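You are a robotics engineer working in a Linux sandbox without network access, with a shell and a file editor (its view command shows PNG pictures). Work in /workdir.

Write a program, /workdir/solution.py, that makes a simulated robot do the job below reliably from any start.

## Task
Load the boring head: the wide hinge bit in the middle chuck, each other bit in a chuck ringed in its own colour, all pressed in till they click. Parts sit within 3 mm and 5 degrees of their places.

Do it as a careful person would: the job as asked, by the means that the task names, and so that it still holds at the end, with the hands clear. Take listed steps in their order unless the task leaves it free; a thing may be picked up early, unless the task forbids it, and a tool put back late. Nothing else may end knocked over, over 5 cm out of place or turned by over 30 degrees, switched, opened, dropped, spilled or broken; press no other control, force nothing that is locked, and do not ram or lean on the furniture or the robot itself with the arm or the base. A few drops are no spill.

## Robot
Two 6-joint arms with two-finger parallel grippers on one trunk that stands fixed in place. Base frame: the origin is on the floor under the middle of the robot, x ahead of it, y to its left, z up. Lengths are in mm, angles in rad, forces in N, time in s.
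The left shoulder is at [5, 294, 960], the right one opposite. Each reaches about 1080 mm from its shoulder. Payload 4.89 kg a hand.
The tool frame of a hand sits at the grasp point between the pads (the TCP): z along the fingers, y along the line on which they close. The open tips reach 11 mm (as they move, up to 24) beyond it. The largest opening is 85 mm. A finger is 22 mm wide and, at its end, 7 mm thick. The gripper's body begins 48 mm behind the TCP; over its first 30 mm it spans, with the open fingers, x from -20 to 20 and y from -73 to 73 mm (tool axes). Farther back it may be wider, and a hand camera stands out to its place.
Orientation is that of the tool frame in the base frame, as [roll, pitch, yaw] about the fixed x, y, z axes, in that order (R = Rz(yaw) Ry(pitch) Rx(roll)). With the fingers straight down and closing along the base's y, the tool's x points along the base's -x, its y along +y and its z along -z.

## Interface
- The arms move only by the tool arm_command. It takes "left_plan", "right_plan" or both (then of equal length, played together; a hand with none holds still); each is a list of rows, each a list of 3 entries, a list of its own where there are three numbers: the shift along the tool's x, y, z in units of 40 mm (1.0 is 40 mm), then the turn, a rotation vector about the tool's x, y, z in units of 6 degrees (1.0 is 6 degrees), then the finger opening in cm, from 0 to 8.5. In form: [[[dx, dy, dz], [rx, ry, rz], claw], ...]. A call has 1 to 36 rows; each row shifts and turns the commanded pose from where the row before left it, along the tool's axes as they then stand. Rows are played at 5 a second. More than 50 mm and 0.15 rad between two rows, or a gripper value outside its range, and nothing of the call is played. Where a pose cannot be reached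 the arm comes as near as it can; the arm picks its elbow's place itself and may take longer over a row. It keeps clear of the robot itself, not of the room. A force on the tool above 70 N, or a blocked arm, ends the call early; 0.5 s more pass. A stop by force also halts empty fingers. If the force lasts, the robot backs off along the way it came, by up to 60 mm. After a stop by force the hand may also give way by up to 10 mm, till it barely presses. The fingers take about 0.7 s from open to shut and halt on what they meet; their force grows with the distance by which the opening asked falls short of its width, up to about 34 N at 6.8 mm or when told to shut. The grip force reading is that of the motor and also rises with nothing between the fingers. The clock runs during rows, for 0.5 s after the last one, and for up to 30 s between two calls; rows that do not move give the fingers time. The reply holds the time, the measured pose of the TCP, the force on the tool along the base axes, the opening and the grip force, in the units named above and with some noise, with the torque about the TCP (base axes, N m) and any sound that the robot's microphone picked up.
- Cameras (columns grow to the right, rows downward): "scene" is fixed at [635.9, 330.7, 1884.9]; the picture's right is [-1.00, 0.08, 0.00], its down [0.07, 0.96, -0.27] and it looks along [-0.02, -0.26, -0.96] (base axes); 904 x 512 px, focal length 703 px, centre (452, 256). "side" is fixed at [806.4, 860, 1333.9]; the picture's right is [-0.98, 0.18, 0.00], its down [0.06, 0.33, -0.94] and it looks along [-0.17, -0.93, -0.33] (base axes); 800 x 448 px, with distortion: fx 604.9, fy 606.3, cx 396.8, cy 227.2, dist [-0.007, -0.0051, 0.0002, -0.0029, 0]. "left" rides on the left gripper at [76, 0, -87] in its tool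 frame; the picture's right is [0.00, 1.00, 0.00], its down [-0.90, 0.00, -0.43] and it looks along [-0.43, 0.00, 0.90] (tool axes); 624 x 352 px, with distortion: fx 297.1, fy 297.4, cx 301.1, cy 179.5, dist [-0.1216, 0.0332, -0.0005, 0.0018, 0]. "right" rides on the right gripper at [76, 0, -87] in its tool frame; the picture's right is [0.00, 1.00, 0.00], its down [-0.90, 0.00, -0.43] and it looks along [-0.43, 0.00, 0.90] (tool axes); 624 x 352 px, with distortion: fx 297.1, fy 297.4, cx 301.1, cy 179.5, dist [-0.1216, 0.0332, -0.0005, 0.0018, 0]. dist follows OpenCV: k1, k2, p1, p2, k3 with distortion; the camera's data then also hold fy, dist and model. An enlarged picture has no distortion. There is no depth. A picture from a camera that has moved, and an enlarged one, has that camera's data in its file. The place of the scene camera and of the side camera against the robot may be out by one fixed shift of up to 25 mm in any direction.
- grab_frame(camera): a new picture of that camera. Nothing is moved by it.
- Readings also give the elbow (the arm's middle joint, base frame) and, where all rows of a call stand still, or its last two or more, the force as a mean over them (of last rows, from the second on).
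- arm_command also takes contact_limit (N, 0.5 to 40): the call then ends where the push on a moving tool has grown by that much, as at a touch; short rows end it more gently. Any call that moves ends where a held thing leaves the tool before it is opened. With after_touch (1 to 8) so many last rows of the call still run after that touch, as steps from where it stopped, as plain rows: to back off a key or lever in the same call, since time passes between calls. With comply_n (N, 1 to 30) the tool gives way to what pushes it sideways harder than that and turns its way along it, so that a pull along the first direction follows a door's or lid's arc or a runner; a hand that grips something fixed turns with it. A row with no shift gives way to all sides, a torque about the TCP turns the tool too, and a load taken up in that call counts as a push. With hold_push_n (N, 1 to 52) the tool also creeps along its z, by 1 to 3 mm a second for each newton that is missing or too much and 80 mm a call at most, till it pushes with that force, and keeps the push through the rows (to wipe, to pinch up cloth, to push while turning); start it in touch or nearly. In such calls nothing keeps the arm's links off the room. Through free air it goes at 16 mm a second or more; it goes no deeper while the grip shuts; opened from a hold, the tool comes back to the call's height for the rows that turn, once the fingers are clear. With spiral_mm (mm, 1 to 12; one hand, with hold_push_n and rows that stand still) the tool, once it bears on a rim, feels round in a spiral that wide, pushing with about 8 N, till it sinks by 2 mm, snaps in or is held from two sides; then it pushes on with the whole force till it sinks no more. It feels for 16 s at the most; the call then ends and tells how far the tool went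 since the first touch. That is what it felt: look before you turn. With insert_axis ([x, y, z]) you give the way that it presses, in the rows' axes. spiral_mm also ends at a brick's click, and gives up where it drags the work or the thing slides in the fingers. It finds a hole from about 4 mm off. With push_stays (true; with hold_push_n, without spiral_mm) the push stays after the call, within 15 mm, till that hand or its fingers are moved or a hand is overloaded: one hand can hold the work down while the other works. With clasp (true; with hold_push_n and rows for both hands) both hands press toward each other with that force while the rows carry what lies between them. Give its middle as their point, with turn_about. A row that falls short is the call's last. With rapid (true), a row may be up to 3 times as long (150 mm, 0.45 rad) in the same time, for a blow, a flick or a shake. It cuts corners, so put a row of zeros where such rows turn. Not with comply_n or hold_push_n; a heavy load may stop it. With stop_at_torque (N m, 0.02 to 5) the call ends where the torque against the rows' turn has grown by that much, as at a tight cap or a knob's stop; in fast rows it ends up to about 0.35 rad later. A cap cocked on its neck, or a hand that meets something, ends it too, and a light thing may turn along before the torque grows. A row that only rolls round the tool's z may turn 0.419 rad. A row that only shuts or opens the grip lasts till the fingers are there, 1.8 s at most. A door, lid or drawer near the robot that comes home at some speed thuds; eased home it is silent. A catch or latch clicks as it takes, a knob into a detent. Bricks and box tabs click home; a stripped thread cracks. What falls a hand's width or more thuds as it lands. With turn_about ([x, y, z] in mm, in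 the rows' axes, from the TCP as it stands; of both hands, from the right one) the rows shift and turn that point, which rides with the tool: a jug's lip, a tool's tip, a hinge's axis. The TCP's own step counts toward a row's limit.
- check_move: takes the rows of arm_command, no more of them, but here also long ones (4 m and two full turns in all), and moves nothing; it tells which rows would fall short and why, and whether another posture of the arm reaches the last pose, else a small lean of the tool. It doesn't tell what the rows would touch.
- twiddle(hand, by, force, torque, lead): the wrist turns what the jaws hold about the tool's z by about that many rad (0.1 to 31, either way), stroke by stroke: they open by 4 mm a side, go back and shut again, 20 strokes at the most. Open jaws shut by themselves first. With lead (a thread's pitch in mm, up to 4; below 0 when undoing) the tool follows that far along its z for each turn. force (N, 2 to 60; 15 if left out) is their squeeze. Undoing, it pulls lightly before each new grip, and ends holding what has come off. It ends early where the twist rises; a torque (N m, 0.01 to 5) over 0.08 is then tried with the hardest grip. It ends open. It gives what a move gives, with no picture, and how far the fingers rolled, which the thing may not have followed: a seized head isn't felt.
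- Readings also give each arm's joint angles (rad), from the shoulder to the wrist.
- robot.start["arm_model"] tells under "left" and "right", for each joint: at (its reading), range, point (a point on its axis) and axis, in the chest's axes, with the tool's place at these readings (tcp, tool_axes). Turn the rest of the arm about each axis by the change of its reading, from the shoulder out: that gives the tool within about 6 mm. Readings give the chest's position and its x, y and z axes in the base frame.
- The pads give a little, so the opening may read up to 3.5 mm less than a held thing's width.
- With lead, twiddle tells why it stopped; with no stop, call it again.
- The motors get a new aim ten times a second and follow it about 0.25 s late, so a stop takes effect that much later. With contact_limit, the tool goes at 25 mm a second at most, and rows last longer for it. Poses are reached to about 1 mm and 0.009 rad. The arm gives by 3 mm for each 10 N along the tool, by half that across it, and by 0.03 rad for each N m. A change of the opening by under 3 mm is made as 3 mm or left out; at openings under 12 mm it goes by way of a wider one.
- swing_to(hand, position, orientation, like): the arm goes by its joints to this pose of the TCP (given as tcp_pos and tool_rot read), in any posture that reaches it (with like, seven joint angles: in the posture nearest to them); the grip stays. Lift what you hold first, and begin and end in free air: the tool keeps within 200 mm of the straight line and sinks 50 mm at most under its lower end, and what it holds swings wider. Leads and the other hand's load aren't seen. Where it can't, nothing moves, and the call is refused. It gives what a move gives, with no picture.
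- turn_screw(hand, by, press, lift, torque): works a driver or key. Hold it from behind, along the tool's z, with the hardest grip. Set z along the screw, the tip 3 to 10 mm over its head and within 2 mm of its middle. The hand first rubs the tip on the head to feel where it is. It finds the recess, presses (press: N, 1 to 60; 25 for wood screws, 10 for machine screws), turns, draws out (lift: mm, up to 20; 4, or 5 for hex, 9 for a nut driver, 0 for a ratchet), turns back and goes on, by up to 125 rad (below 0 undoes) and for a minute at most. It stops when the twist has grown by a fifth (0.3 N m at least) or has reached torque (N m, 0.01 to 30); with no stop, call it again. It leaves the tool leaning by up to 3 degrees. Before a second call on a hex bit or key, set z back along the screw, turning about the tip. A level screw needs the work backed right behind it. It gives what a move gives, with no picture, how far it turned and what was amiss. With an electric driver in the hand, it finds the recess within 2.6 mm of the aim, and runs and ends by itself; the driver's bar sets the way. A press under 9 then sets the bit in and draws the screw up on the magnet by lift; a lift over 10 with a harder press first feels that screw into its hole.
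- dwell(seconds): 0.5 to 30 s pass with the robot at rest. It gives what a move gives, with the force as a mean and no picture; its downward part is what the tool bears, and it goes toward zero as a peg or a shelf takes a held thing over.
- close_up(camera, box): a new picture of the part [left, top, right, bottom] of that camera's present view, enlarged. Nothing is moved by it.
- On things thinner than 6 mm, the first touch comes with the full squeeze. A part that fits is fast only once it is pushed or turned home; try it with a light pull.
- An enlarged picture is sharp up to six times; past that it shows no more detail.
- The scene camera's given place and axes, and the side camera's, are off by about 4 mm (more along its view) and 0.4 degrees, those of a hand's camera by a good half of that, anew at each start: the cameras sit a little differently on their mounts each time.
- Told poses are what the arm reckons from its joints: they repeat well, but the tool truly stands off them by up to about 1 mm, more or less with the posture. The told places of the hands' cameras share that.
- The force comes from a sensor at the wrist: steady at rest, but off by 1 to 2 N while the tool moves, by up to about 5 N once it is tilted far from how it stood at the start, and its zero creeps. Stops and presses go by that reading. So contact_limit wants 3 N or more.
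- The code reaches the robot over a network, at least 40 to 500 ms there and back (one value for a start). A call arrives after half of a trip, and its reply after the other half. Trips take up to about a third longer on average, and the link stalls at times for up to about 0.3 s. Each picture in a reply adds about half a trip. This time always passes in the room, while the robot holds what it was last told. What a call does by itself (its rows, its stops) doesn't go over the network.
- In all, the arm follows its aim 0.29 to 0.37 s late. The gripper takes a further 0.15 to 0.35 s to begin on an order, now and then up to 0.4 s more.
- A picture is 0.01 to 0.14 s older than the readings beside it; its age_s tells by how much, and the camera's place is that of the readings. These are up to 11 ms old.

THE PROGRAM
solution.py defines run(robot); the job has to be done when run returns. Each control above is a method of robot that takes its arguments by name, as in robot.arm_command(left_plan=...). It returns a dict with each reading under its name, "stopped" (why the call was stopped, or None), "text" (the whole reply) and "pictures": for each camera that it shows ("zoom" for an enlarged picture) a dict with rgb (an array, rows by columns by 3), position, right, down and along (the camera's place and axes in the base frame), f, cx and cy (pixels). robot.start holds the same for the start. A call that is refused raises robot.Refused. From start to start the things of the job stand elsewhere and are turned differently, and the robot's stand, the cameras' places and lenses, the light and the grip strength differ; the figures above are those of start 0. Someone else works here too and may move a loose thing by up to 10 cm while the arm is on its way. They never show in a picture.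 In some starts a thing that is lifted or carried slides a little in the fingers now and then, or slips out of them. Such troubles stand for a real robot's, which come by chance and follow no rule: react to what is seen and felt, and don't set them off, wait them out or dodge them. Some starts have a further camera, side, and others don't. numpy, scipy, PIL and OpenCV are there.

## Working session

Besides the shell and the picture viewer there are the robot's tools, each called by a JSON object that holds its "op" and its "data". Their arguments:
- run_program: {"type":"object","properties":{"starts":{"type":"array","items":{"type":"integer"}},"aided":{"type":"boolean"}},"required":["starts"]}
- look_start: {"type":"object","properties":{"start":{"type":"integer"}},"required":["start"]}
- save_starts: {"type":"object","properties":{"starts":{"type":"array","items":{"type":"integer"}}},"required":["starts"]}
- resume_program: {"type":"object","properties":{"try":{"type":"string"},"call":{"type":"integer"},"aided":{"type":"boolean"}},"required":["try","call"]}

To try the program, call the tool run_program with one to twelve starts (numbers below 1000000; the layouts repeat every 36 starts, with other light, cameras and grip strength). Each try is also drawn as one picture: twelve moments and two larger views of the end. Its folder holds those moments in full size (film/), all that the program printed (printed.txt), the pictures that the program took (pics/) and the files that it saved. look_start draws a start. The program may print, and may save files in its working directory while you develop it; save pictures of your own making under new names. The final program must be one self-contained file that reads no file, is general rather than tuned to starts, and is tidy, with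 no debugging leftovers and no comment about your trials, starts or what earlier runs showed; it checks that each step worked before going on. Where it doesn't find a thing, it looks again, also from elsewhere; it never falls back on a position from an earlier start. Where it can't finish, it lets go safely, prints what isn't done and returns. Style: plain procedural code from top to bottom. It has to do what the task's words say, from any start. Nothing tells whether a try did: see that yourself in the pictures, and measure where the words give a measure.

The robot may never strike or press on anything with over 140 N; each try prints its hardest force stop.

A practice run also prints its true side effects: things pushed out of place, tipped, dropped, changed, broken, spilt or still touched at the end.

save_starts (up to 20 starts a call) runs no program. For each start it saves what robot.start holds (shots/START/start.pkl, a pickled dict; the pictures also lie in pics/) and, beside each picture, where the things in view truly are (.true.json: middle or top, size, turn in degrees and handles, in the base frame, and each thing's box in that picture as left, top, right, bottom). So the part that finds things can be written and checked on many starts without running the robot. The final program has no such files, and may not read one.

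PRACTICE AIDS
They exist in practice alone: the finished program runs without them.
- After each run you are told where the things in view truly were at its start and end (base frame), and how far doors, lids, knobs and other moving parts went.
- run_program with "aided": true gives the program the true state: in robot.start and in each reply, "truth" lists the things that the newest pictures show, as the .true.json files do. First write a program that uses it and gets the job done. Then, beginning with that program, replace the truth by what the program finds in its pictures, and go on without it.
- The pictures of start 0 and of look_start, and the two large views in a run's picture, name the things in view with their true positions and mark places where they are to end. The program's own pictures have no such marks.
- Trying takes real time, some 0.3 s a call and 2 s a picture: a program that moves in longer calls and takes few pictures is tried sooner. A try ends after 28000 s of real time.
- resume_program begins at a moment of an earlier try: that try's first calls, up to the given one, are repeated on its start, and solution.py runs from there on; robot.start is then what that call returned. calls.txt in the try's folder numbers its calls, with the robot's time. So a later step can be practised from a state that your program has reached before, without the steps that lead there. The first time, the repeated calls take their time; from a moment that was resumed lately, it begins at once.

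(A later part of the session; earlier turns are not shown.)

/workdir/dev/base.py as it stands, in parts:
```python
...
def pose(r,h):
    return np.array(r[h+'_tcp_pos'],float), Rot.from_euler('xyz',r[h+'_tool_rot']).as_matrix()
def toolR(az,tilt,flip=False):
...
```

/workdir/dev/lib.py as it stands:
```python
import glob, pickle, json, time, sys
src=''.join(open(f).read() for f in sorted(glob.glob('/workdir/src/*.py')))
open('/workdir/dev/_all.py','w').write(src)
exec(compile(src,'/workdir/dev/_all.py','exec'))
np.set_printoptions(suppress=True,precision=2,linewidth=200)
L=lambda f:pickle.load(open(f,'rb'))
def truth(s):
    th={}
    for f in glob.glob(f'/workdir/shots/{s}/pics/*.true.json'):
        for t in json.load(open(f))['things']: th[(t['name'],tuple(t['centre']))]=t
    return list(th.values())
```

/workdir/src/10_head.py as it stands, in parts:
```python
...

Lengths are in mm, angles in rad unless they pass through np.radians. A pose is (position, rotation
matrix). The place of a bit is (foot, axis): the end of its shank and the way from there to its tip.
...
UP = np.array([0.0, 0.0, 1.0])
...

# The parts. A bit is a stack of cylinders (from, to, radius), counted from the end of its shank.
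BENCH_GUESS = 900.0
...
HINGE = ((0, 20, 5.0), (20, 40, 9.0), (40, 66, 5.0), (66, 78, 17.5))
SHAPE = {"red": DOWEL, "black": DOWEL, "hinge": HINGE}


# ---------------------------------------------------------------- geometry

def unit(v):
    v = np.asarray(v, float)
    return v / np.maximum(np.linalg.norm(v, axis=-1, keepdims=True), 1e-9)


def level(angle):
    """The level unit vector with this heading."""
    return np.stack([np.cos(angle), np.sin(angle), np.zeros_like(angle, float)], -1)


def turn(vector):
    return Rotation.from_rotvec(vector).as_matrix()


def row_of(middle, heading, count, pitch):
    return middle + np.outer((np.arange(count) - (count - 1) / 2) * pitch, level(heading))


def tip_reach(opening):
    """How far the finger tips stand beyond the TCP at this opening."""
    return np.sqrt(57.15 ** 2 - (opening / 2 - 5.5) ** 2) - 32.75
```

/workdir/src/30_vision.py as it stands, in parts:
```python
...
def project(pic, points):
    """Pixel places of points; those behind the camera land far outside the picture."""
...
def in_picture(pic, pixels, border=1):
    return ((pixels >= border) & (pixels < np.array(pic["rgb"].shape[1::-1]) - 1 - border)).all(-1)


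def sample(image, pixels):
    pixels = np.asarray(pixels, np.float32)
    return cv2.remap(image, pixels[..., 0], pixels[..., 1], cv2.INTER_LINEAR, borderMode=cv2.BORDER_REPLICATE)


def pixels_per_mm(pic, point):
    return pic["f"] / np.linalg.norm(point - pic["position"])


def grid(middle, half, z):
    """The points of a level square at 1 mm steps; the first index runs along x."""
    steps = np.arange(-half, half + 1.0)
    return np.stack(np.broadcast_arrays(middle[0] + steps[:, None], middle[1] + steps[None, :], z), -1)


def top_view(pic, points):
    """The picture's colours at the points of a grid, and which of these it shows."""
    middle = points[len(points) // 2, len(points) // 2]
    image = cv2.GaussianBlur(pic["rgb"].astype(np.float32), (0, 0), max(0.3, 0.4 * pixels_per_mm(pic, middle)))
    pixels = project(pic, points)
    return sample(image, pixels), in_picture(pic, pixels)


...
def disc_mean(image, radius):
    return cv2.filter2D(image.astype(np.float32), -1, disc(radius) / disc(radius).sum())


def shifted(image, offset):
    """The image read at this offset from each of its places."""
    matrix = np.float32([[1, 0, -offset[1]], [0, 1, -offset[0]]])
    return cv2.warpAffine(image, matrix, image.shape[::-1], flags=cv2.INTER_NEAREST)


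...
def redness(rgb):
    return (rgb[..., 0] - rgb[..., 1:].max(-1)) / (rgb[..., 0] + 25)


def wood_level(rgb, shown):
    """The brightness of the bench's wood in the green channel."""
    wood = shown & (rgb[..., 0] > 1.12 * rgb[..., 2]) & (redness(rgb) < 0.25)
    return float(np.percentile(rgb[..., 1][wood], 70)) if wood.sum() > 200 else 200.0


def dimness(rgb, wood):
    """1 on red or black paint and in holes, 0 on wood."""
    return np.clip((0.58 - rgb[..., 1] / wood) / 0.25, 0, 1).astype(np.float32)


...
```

```bash
cd /workdir; python3 - <<'E'
s=open('src/10_head.py').read()
a=s.index('# The parts.'); b=s.index('SHAPE = ')
s=s[:a]+'''# The parts. A bit's profile is (distance from the end of its shank, radius).
BENCH_GUESS = 900.0
CHUCKS, CHUCK_PITCH, CHUCK_HEIGHT = 7, 32.0, 87.0
SLOTS, SLOT_PITCH, RACK_HEIGHT = 7, 46.0, 30.0
SHANK, BORE = 20.0, 5.2
STEM = [(0, 0), (0, 4), (1, 5), (20, 5), (20, 8), (21, 9), (38.5, 9), (40, 7.5)]
DOWEL = np.array(STEM + [(40, 3.5), (75, 3.5), (76, 4.2), (78, 4.2), (79, 3), (79, 0)])
HINGE = np.array(STEM + [(40, 5), (66, 5), (66, 16.5), (67, 17.5), (77, 17.5), (78, 16.5), (78, 0)])
'''+s[b:]
s+='''
def radius_at(kind, along):
    return np.interp(along, *SHAPE[kind].T, left=0, right=0)


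def lying_place(kind, middle, heading, bench):
    """The place of a bit at rest on the bench, from a point over its collar's shoulder."""
    slope, rise = (np.radians(10.7), 4.7) if kind == "hinge" else (0.0, 9.0)
    axis = level(heading) * np.cos(slope) + UP * np.sin(slope)
    foot = np.array([middle[0], middle[1], 0.0]) - 40 * axis
    return np.array([foot[0], foot[1], bench + rise]), axis


# ---------------------------------------------------------------- the bench as a map of heights

def head_blocks(head):
    """Blocks (middle of the top, heading, half length, half width) that enclose the boring head."""
    middle, heading = head
    blocks = [(middle - 79 * UP, heading, 160, 24), (middle - 32 * UP, heading, 120, 26)]
    blocks += [(end - 29 * UP, heading, 8, 30) for end in row_of(middle, heading, 2, 254)]
    return blocks


def height_map(points, head, rack, bits):
    """The height of the known things over each point of a grid; bits are (kind, foot, axis)."""
    heights = np.full(points.shape[:2], head[0][2] - CHUCK_HEIGHT, np.float32)
    corner = points[0, 0, :2]
    solids = [(chuck, 11.5) for chuck in row_of(*head, CHUCKS, CHUCK_PITCH)]
    for middle, heading, length, width in head_blocks(head) + ([(*rack, 165, 25)] if rack else []):
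        corners = [middle + a * length * level(heading) + b * width * level(heading + np.pi / 2)
                   for a, b in ((1, 1), (1, -1), (-1, -1), (-1, 1))]
        solids.append((np.array(corners), None))
    for kind, foot, axis in bits:
        for along in np.arange(1.0, 80.0, 2.0):
            radius = radius_at(kind, along)
            if axis[2] > 0.7:
                solids.append((foot + (along + 3) * axis, radius))
            else:
                across = unit(np.cross(UP, axis)) * radius
                corners = [foot + (along + a) * axis + b * across for a, b in ((1, 1), (1, -1), (-1, -1), (-1, 1))]
                solids.append((np.array(corners) + radius * UP, None))
    for top, radius in sorted(solids, key=lambda solid: solid[0][..., 2].max()):
        cells = np.round((top[..., :2] - corner)[..., ::-1] * 16).astype(np.int32)
        if radius is None:
            cv2.fillConvexPoly(heights, cells, float(top[:, 2].max()), shift=4)
        else:
            cv2.circle(heights, cells.tolist(), int(radius * 16), float(top[2]), -1, shift=4)
    return heights


def height_under(heights, corner, points):
    cells = np.clip(np.round(points[..., :2] - corner[:2]).astype(int), 0, len(heights) - 1)
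    return heights[cells[..., 0], cells[..., 1]]

'''
open('src/10_head.py','w').write(s)
E
cat > src/35_fit.py <<'E'

def hidden_from(eye, points, heights):
    """Which points of a grid the things of a height map over that grid hide from this eye."""
    hidden = np.zeros(heights.shape, bool)
    z = points[0, 0, 2]
    under = (eye[:2] - points[0, 0, :2])[::-1]
    for rise in np.arange(z, min(heights.max(), eye[2] - 10), 3.0):
        scale = (eye[2] - rise) / (eye[2] - z)
        matrix = np.float32([[scale, 0, (1 - scale) * under[0]], [0, scale, (1 - scale) * under[1]]])
        hidden |= cv2.warpAffine(heights, matrix, heights.shape, flags=cv2.INTER_NEAREST | cv2.WARP_INVERSE_MAP) > rise
    return hidden


def search_lying(pic, kind, points, heights, count=3):
    """The likeliest places of a bit lying on the bench under this grid, as (score, foot, axis)."""
    bench = points[0, 0, 2]
    foot, axis = lying_place(kind, np.zeros(3), 0.0, bench)
    # Each part: stations along the bit, whether it is painted, offsets across it, and its weight.
    parts = [((5, 14), False, (0,), 0.5), ((25, 30, 35), True, (-4, 4), 1.0), ((46, 53, 60), True, (0,), 1.5)]
    parts.append(((72,), False, (-12, -6, 0, 6, 12), 1.0) if kind == "hinge" else ((67, 72), True, (0,), 1.0))
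    probes = []
    for stations, painted, offsets, weight in parts:
        layer = points + (foot[2] + np.mean(stations) * axis[2] - bench) * UP
        rgb, shown = top_view(pic, layer)
        shown &= ~hidden_from(pic["position"], layer, heights)
        dim = dimness(rgb, wood_level(rgb, shown))
        grey = np.clip((0.17 - (rgb[..., 0] - rgb[..., 2]) / (rgb[..., 0] + 10)) / 0.1, 0, 1)
        red = np.clip((redness(rgb) - 0.25) / 0.2, 0, 1)
        paint = red if kind == "red" else dim * (1 - red)
        inside = disc_mean(np.where(shown, paint if painted else np.maximum(dim, grey), 0.25), 2)
        outside = disc_mean(np.where(shown, 1 - np.maximum(dim, grey), 0.6), 2)
        for along in stations:
            probes += [(inside, along, across, weight) for across in offsets]
            probes += [(outside, along, side * (radius_at(kind, along) + 5), 0.75) for side in (-1, 1)]
    total = sum(probe[3] for probe in probes)
    found = []
    for heading in np.radians(np.arange(0, 360, 6.0)):
        ahead, left = level(heading), level(heading + np.pi / 2)
        score = sum(weight / total * shifted(image, (along - 40) * ahead + across * left)
                    for image, along, across, weight in probes)
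        place = np.unravel_index(score.argmax(), score.shape)
        found.append((float(score[place]), *lying_place(kind, points[place], heading, bench)))
    best = []
    for score, foot, axis in sorted(found, key=lambda entry: -entry[0]):
        if all(np.linalg.norm(foot - other[1]) > 25 for other in best):
            best.append((score, foot, axis))
    return best[:count]


# ---------------------------------------------------------------- fitting outlines to edges

def bit_outline(kind, foot, axis, eye):
    """Points and tangents of the outline that a bit shows to this eye."""
    profile = SHAPE[kind]
    sight = eye - foot
    toward = unit(sight - (sight @ axis) * axis)
    aside = np.cross(axis, toward)
    points, tangents = [], []
    for (start, radius), (end, _) in zip(profile, profile[1:]):
        if end - start > 1.9:
            lean = np.arccos(min(radius / max(sight @ toward, 1e-6), 1.0))
            for side in (-1, 1):
                along = np.arange(start + 1, end - 0.5, 1.0 if radius > 4 else 2.5)[:, None]
                points.append(foot + along * axis + radius * (np.cos(lean) * toward + side * np.sin(lean) * aside))
                tangents.append(np.broadcast_to(axis, points[-1].shape))
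    steps = np.diff(profile, axis=0)
    for (along, radius), before, after in zip(profile[1:], steps, steps[1:]):
        angles = np.linspace(0, 2 * np.pi, int(6 * radius), endpoint=False)[:, None]
        out = np.cos(angles) * toward + np.sin(angles) * aside
        rim = foot + along * axis + radius * out
        faces = [((eye - rim) * (step[0] * out - step[1] * axis)).sum(-1) > 0 for step in (before, after)]
        points.append(rim[faces[0] != faces[1]])
        tangents.append(np.cross(axis, out)[faces[0] != faces[1]])
    points, tangents = np.concatenate(points), np.concatenate(tangents)
    rays = points[:, None] + unit(eye - points)[:, None] * np.arange(1.0, 70.0, 1.5)[:, None] - foot
    along = rays @ axis
    free = (np.linalg.norm(rays - along[..., None] * axis, axis=-1) > radius_at(kind, along) - 0.2).all(1)
    return points[free], tangents[free]


def circles(middles, radius):
    """Points and tangents of level circles."""
    angles = np.radians(np.arange(0, 360, 15.0))
    return ((middles[:, None] + radius * level(angles)).reshape(-1, 3),
            np.tile(level(angles + np.pi / 2), (len(middles), 1)))


def edge_profiles(pic, points, tangents, motions):
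    """For each outline point in view: the edges across it, and how far each motion moves it across."""
    pixels = project(pic, points)
    keep = in_picture(pic, pixels, 3)
    points, tangents, pixels, motions = points[keep], tangents[keep], pixels[keep], motions[:, keep]
    if not keep.any():
        return np.zeros((0, len(EDGE_OFFSETS))), np.zeros((0, len(motions)))
    scale = pixels_per_mm(pic, points.mean(0))
    ahead = unit(project(pic, points + 0.1 * tangents) - pixels)
    across = ahead[:, ::-1] * (1, -1)
    moves = ((project(pic, points + 0.01 * motions) - pixels) * across).sum(-1).T * 100 / scale
    image = cv2.GaussianBlur(np.sqrt(pic["rgb"].astype(np.float32) + 4), (0, 0), max(0.6, 0.15 * scale))
    line = pixels[:, None] + across[:, None] * (EDGE_OFFSETS * scale)[:, None]
    colours = sum(sample(image, line + ahead[:, None] * step * scale) for step in (-1.0, -0.5, 0.0, 0.5, 1.0)) / 5
    slope = np.linalg.norm(ndimage.gaussian_filter1d(colours, 0.2 / EDGE_STEP, axis=1, order=1), axis=-1)
    slope *= max(1.0, 3.5 / scale) / EDGE_STEP
    peaks = slope == ndimage.maximum_filter1d(slope, 5, axis=1)
    return peaks * slope ** 2 / (slope ** 2 + 1.5 ** 2), moves


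def fit_outline(pics, outline, origin, axes, twists):
    """Move a pose so that its outline lies on the edges in the pictures.

    outline(origin, axes, eye) gives points and tangents. Each twist (shift, turn about the origin)
    is a way in which the pose may be off, and how far. Returns the pose and the share of the
    outline that found an edge.
    """
    rng = np.random.default_rng(0)
    twists = np.array(twists, float).reshape(-1, 6)
    done, share = np.zeros(len(twists)), 0.0
    for spread, widths in ((0.55, (1.6, 1.2, 0.9, 0.6)), (0.15, (0.7, 0.5, 0.35)), (0.05, (0.35, 0.25, 0.25, 0.25))):
        parts = []
        for pic in pics:
            points, tangents = outline(origin, axes, pic["position"])
            motions = twists[:, None, :3] + np.cross(twists[:, None, 3:], points - origin)
            parts.append(edge_profiles(pic, points, tangents, motions))
        edges, moves = (np.concatenate(part) for part in zip(*parts))
        if len(edges) < 20:
            return origin, axes, 0.0
        best, cover = np.zeros(len(twists)), np.eye(len(twists)) * spread ** 2
        for width in widths:
            taps = np.arange(-int(3 * width / EDGE_STEP), int(3 * width / EDGE_STEP) + 1)
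            near = np.max([np.roll(edges, tap, 1) * np.exp(-0.5 * (tap * EDGE_STEP / width) ** 2) for tap in taps], 0)
            tries = np.vstack([best, rng.multivariate_normal(best, cover, 4000 if spread > 0.5 else 1000)])
            cells = np.clip(np.round(tries @ moves.T / EDGE_STEP).astype(int) + len(EDGE_OFFSETS) // 2,
                            0, len(EDGE_OFFSETS) - 1)
            shares = near[np.arange(len(near)), cells].mean(1)
            order = np.argsort(0.03 * ((tries + done) ** 2).sum(1) - shares)
            best, share = tries[order[0]], shares[order[0]]
            cover = 2 * np.cov(tries[order[:40]].T).reshape(cover.shape) + np.eye(len(twists)) * 1e-5
        done += best
        origin, axes = origin + best @ twists[:, :3], turn(best @ twists[:, 3:]) @ axes
    return origin, axes, float(share)


def shift(vector):
    return np.r_[vector, 0, 0, 0]


def swing(axis, degrees):
    return np.r_[0, 0, 0, np.radians(degrees) * axis]


def fit_bit(pics, kind, foot, axis, twists, pivot=40.0):
    """Fit a bit, turning it about a point this far along it. Returns foot, axis and the fit's share."""
    def outline(origin, way, eye):
        return bit_outline(kind, origin - pivot * way, way, eye)
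    origin, axis, share = fit_outline(pics, outline, foot + pivot * axis, axis, twists)
    return origin - pivot * axis, axis, share


def fit_head(pics, head, reach):
    """Fit the row of bores. Returns the head's middle and heading, and the fit's share."""
    def outline(middle, way, eye):
        return circles(row_of(middle, np.arctan2(way[1], way[0]), CHUCKS, CHUCK_PITCH), BORE)
    twists = [shift(reach * way) for way in np.eye(3)] + [swing(UP, reach / 3)]
    middle, way, share = fit_outline(pics, outline, head[0], level(head[1]), twists)
    return (middle, np.arctan2(way[1], way[0])), share


def finger_outline(opening, origin, axes):
    """The edges of the two pads that the hand's own camera sees against what lies beyond."""
    tip, points, tangents = tip_reach(opening), [], []
    for y in (-opening / 2, opening / 2):
        points += [(x, y, tip) for x in np.arange(-7, 7.5, 0.5)] + [(-11, y, tip - z) for z in np.arange(4, 24)]
        tangents += [(1, 0, 0)] * 29 + [(0, 0, 1)] * 20
    return origin + np.array(points) @ axes.T, np.array(tangents, float) @ axes.T

E
python3 - <<'E'
s=open('/workdir/src/10_head.py').read()
s=s.replace('''"hinge": HINGE}
''','''"hinge": HINGE}

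# Edges are sought at these distances across an expected outline.
EDGE_STEP = 0.125
EDGE_OFFSETS = np.arange(-112, 113) * EDGE_STEP
''')
open('/workdir/src/10_head.py','w').write(s)
E
cat >> dev/lib.py <<'E'
def pose_of(r,h): return np.array(r[h+'_tcp_pos'],float), Rotation.from_euler('xyz',r[h+'_tool_rot']).as_matrix()
def draw(pic,pts,col=(0,255,0),im=None,k=1):
    if im is None: im=cv2.resize(pic['rgb'],None,fx=k,fy=k,interpolation=cv2.INTER_CUBIC)
    for u in project(pic,pts):
        if np.abs(u).max()<5000: cv2.circle(im,(np.round(((u+.5)*k-.5)*16).astype(int)).tolist(),10,col,-1,cv2.LINE_AA,4)
    return im
def sheet(ims,cols,name):
    h=max(i.shape[0] for i in ims);w=max(i.shape[1] for i in ims)
    W=np.zeros((h*((len(ims)+cols-1)//cols),w*cols,3),'u1')
    for k,i in enumerate(ims): W[k//cols*h:k//cols*h+i.shape[0],k%cols*w:k%cols*w+i.shape[1]]=i
    cv2.imwrite(name,W[...,::-1],[cv2.IMWRITE_JPEG_QUALITY,92])
def label(im,t): 
    im=np.ascontiguousarray(im); cv2.putText(im,t,(3,14),0,.5,(255,0,255),1,cv2.LINE_AA); return im
E
cat > dev/t5.py <<'E'
exec(open('/workdir/dev/lib.py').read())
C=L('dev/coarse.pkl'); ims=[]; out={}
for s in range(36):
    p=L(f'shots/{s}/start.pkl')['pictures']['scene']; t=time.time()
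    h,r,off=C[s]
    pts=grid(h[1],330,900.)
    slots=row_of(r[1],r[2],7,46)
    H=height_map(pts,h[1:],r[1:],[('red',x-20*UP,UP) for x in slots[:6]])
    c=search_lying(p,'hinge',pts,H)
    T=[x for x in truth(s) if 'hinge' in x['name']][0]
    sc,foot,axis=c[0]
    side=unit(np.cross(UP,axis))
    f2,a2,sh=fit_bit([p],'hinge',foot,axis,[shift([5,0,0]),shift([0,5,0]),swing(UP,8)])
    print(s,[round(x[0],2) for x in c],'err',(f2+39*a2+off-T['centre'])[:2],'share %.2f'%sh,'head %.0f'%np.degrees(np.arctan2(a2[1],a2[0])),'t %.1f'%(time.time()-t),flush=True)
    out[s]=(np.array(T['centre'])-39*a2,a2)
    k=5; im=draw(p,bit_outline('hinge',f2,a2,p['position'])[0],k=k); u=(project(p,f2+39*a2)*k).astype(int)
    im=np.pad(im,((200,200),(200,200),(0,0))); ims.append(label(im[u[1]+45:u[1]+355,u[0]+45:u[0]+355],str(s)))
sheet(ims,6,'dev/m.jpg'); pickle.dump(out,open('dev/hinge.pkl','wb'))
E
python3 dev/t5.py
```

```text
0 [0.86, 0.75, 0.75] err [1.61 4.24] share 0.37 head -135 t 1.2
1 [0.8, 0.78, 0.78] err [-238.96 -278.63] share 0.25 head 145 t 1.2
2 [0.92, 0.74, 0.74] err [4.52 1.61] share 0.48 head 155 t 1.1
3 [0.91, 0.77, 0.77] err [1.82 3.26] share 0.48 head -57 t 1.2
4 [0.87, 0.77, 0.77] err [ 0.56 -2.72] share 0.36 head 19 t 1.2
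5 [0.91, 0.74, 0.74] err [0.38 3.93] share 0.43 head 5 t 1.2
6 [0.91, 0.85, 0.83] err [0.52 3.8 ] share 0.51 head 49 t 1.2
7 [0.76, 0.75, 0.72] err [  7.64 -18.99] share 0.22 head 104 t 1.2
8 [0.89, 0.75, 0.75] err [3.31 3.59] share 0.45 head 0 t 1.2
9 [0.95, 0.75, 0.75] err [5.47 2.66] share 0.45 head -64 t 1.1
10 [0.95, 0.8, 0.73] err [2. 6.] share 0.39 head 54 t 1.1
11 [0.8, 0.8, 0.76] err [ 5.38 -5.81] share 0.24 head 158 t 1.1
12 [0.9, 0.76, 0.75] err [0.74 2.43] share 0.53 head -149 t 1.1
13 [0.84, 0.75, 0.75] err [ 3.16 -2.28] share 0.41 head 57 t 1.2
14 [0.87, 0.77, 0.77] err [3.89 3.59] share 0.49 head 170 t 1.2
15 [0.89, 0.74, 0.72] err [4.44 5.1 ] share 0.47 head 121 t 1.2
16 [0.78, 0.73, 0.73] err [0.37 0.43] share 0.38 head -143 t 1.2
17 [0.9, 0.74, 0.74] err [1.89 3.49] share 0.45 head -92 t 1.2
18 [0.97, 0.79, 0.75] err [0.34 4.46] share 0.53 head -174 t 1.2
19 [0.9, 0.75, 0.75] err [ 2.82 -1.52] share 0.55 head -146 t 1.2
20 [0.9, 0.84, 0.82] err [-315.71 -261.64] share 0.33 head 137 t 1.2
21 [0.89, 0.76, 0.75] err [3.28 3.23] share 0.58 head 179 t 1.2
22 [0.9, 0.73, 0.72] err [3.14 1.33] share 0.49 head 34 t 1.1
23 [0.82, 0.77, 0.76] err [2.78 2.14] share 0.39 head 42 t 1.2
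24 [0.86, 0.75, 0.72] err [ 2.68 -0.38] share 0.49 head -166 t 1.1
25 [0.92, 0.75, 0.73] err [-0.35 -1.15] share 0.47 head -136 t 1.1
26 [0.86, 0.76, 0.75] err [1.77 2.96] share 0.40 head 48 t 1.3
27 [0.87, 0.77, 0.76] err [ 0.74 -1.43] share 0.60 head -145 t 1.3
28 [0.92, 0.82, 0.74] err [0.27 0.97] share 0.46 head 65 t 1.4
29 [0.88, 0.74, 0.73] err [1.23 0.25] share 0.42 head -168 t 1.6
30 [0.88, 0.76, 0.75] err [1.95 2.79] share 0.37 head -48 t 2.3
31 [0.94, 0.91, 0.82] err [-254.48 -134.86] share 0.37 head 137 t 3.2
32 [0.86, 0.75, 0.75] err [-1.06  6.11] share 0.54 head 19 t 2.9
33 [0.86, 0.77, 0.76] err [0.33 1.04] share 0.51 head 1 t 2.5
34 [0.83, 0.79, 0.65] err [0.23 1.15] share 0.43 head 126 t 2.4
35 [0.82, 0.77, 0.76] err [-1.35  1.49] share 0.46 head -132 t 2.4
```

View /workdir/dev/m.jpg

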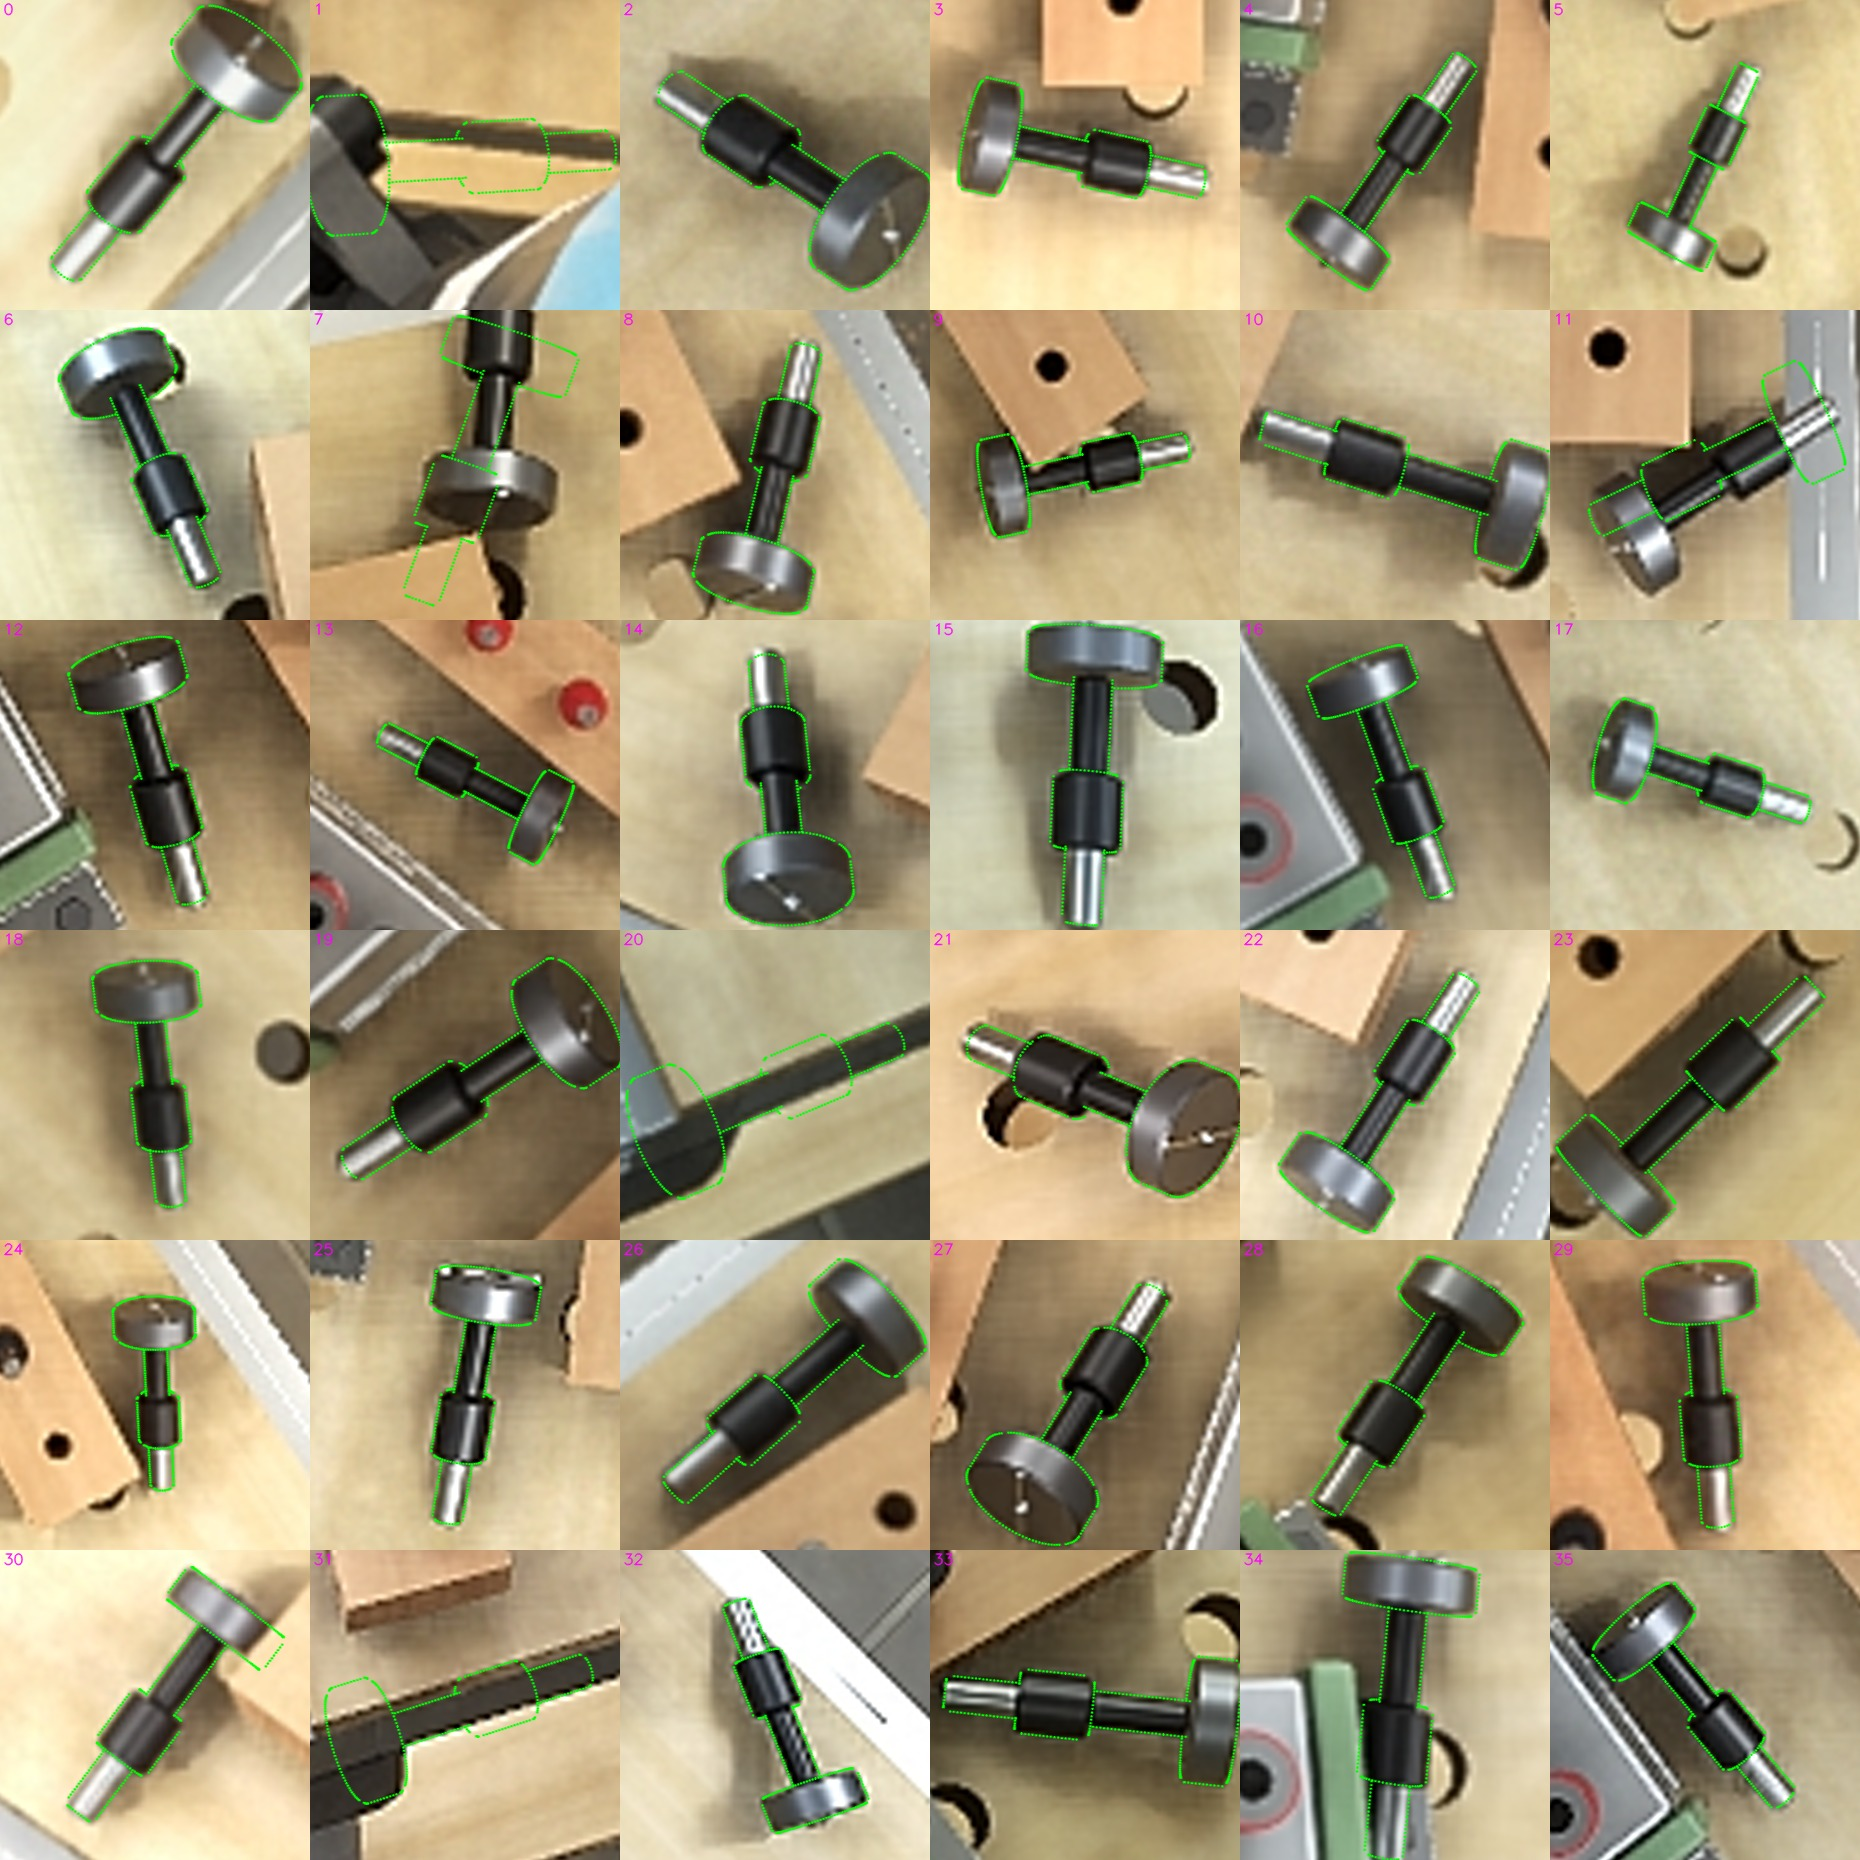

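```bash
cd /workdir; ls; ls src dev; cat src/10_head.py
```

```text
dev
pics
runs
shots
solution.py
src
start0
dev:
_all.py
base.py
coarse.pkl
e1.py
e2.py
e3.py
e4.py
hinge.pkl
lib.py
list.py
list.txt
m.jpg
m2.jpg
m3.jpg
mont.py
o_ga.png
o_gb.png
o_gb12.png
o_gb30.png
o_gb50.png
p1.png
p2.png
p3_904.png
p3_957.png
p4.png
sheet0.jpg
sheet1.jpg
sheet2.jpg
sheet2.py
sheet3.jpg
sheet4.jpg
sheet5.jpg
t1.py
t2.py
t3.py
t4.py
t5.py

src:
10_head.py
30_vision.py
35_fit.py
"""Load the boring head: the hinge bit in the middle chuck, each dowel bit in a chuck of its colour.

Lengths are in mm, angles in rad unless they pass through np.radians. A pose is (position, rotation
matrix). The place of a bit is (foot, axis): the end of its shank and the way from there to its tip.
"""
from types import SimpleNamespace

import cv2
import numpy as np
from scipy import ndimage
from scipy.spatial.transform import Rotation

UP = np.array([0.0, 0.0, 1.0])
HANDS = ("left", "right")

# The parts. A bit's profile is (distance from the end of its shank, radius).
BENCH_GUESS = 900.0
CHUCKS, CHUCK_PITCH, CHUCK_HEIGHT = 7, 32.0, 87.0
SLOTS, SLOT_PITCH, RACK_HEIGHT = 7, 46.0, 30.0
SHANK, BORE = 20.0, 5.2
STEM = [(0, 0), (0, 4), (1, 5), (20, 5), (20, 8), (21, 9), (38.5, 9), (40, 7.5)]
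DOWEL = np.array(STEM + [(40, 3.5), (75, 3.5), (76, 4.2), (78, 4.2), (79, 3), (79, 0)])
HINGE = np.array(STEM + [(40, 5), (66, 5), (66, 16.5), (67, 17.5), (77, 17.5), (78, 16.5), (78, 0)])
SHAPE = {"red": DOWEL, "black": DOWEL, "hinge": HINGE}

# Edges are sought at these distances across an expected outline.
EDGE_STEP = 0.125
EDGE_OFFSETS = np.arange(-112, 113) * EDGE_STEP


# ---------------------------------------------------------------- geometry

def unit(v):
    v = np.asarray(v, float)
    return v / np.maximum(np.linalg.norm(v, axis=-1, keepdims=True), 1e-9)


def level(angle):
    """The level unit vector with this heading."""
    return np.stack([np.cos(angle), np.sin(angle), np.zeros_like(angle, float)], -1)


def turn(vector):
    return Rotation.from_rotvec(vector).as_matrix()


def row_of(middle, heading, count, pitch):
    return middle + np.outer((np.arange(count) - (count - 1) / 2) * pitch, level(heading))


def tip_reach(opening):
    """How far the finger tips stand beyond the TCP at this opening."""
    return np.sqrt(57.15 ** 2 - (opening / 2 - 5.5) ** 2) - 32.75


def radius_at(kind, along):
    return np.interp(along, *SHAPE[kind].T, left=0, right=0)


def lying_place(kind, middle, heading, bench):
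    """The place of a bit at rest on the bench, from a point over its collar's shoulder."""
    slope, rise = (np.radians(10.7), 4.7) if kind == "hinge" else (0.0, 9.0)
    axis = level(heading) * np.cos(slope) + UP * np.sin(slope)
    foot = np.array([middle[0], middle[1], 0.0]) - 40 * axis
    return np.array([foot[0], foot[1], bench + rise]), axis


# ---------------------------------------------------------------- the bench as a map of heights

def head_blocks(head):
    """Blocks (middle of the top, heading, half length, half width) that enclose the boring head."""
    middle, heading = head
    blocks = [(middle - 79 * UP, heading, 160, 24), (middle - 32 * UP, heading, 120, 26)]
    blocks += [(end - 29 * UP, heading, 8, 30) for end in row_of(middle, heading, 2, 254)]
    return blocks


def height_map(points, head, rack, bits):
    """The height of the known things over each point of a grid; bits are (kind, foot, axis)."""
    heights = np.full(points.shape[:2], head[0][2] - CHUCK_HEIGHT, np.float32)
    corner = points[0, 0, :2]
    solids = [(chuck, 11.5) for chuck in row_of(*head, CHUCKS, CHUCK_PITCH)]
    for middle, heading, length, width in head_blocks(head) + ([(*rack, 165, 25)] if rack else []):
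        corners = [middle + a * length * level(heading) + b * width * level(heading + np.pi / 2)
                   for a, b in ((1, 1), (1, -1), (-1, -1), (-1, 1))]
        solids.append((np.array(corners), None))
    for kind, foot, axis in bits:
        for along in np.arange(1.0, 80.0, 2.0):
            radius = radius_at(kind, along)
            if axis[2] > 0.7:
                solids.append((foot + (along + 3) * axis, radius))
            else:
                across = unit(np.cross(UP, axis)) * radius
                corners = [foot + (along + a) * axis + b * across for a, b in ((1, 1), (1, -1), (-1, -1), (-1, 1))]
                solids.append((np.array(corners) + radius * UP, None))
    for top, radius in sorted(solids, key=lambda solid: solid[0][..., 2].max()):
        cells = np.round((top[..., :2] - corner)[..., ::-1] * 16).astype(np.int32)
        if radius is None:
            cv2.fillConvexPoly(heights, cells, float(top[:, 2].max()), shift=4)
        else:
            cv2.circle(heights, cells.tolist(), int(radius * 16), float(top[2]), -1, shift=4)
    return heights


def height_under(heights, corner, points):
    cells = np.clip(np.round(points[..., :2] - corner[:2]).astype(int), 0, len(heights) - 1)
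    return heights[cells[..., 0], cells[..., 1]]
```

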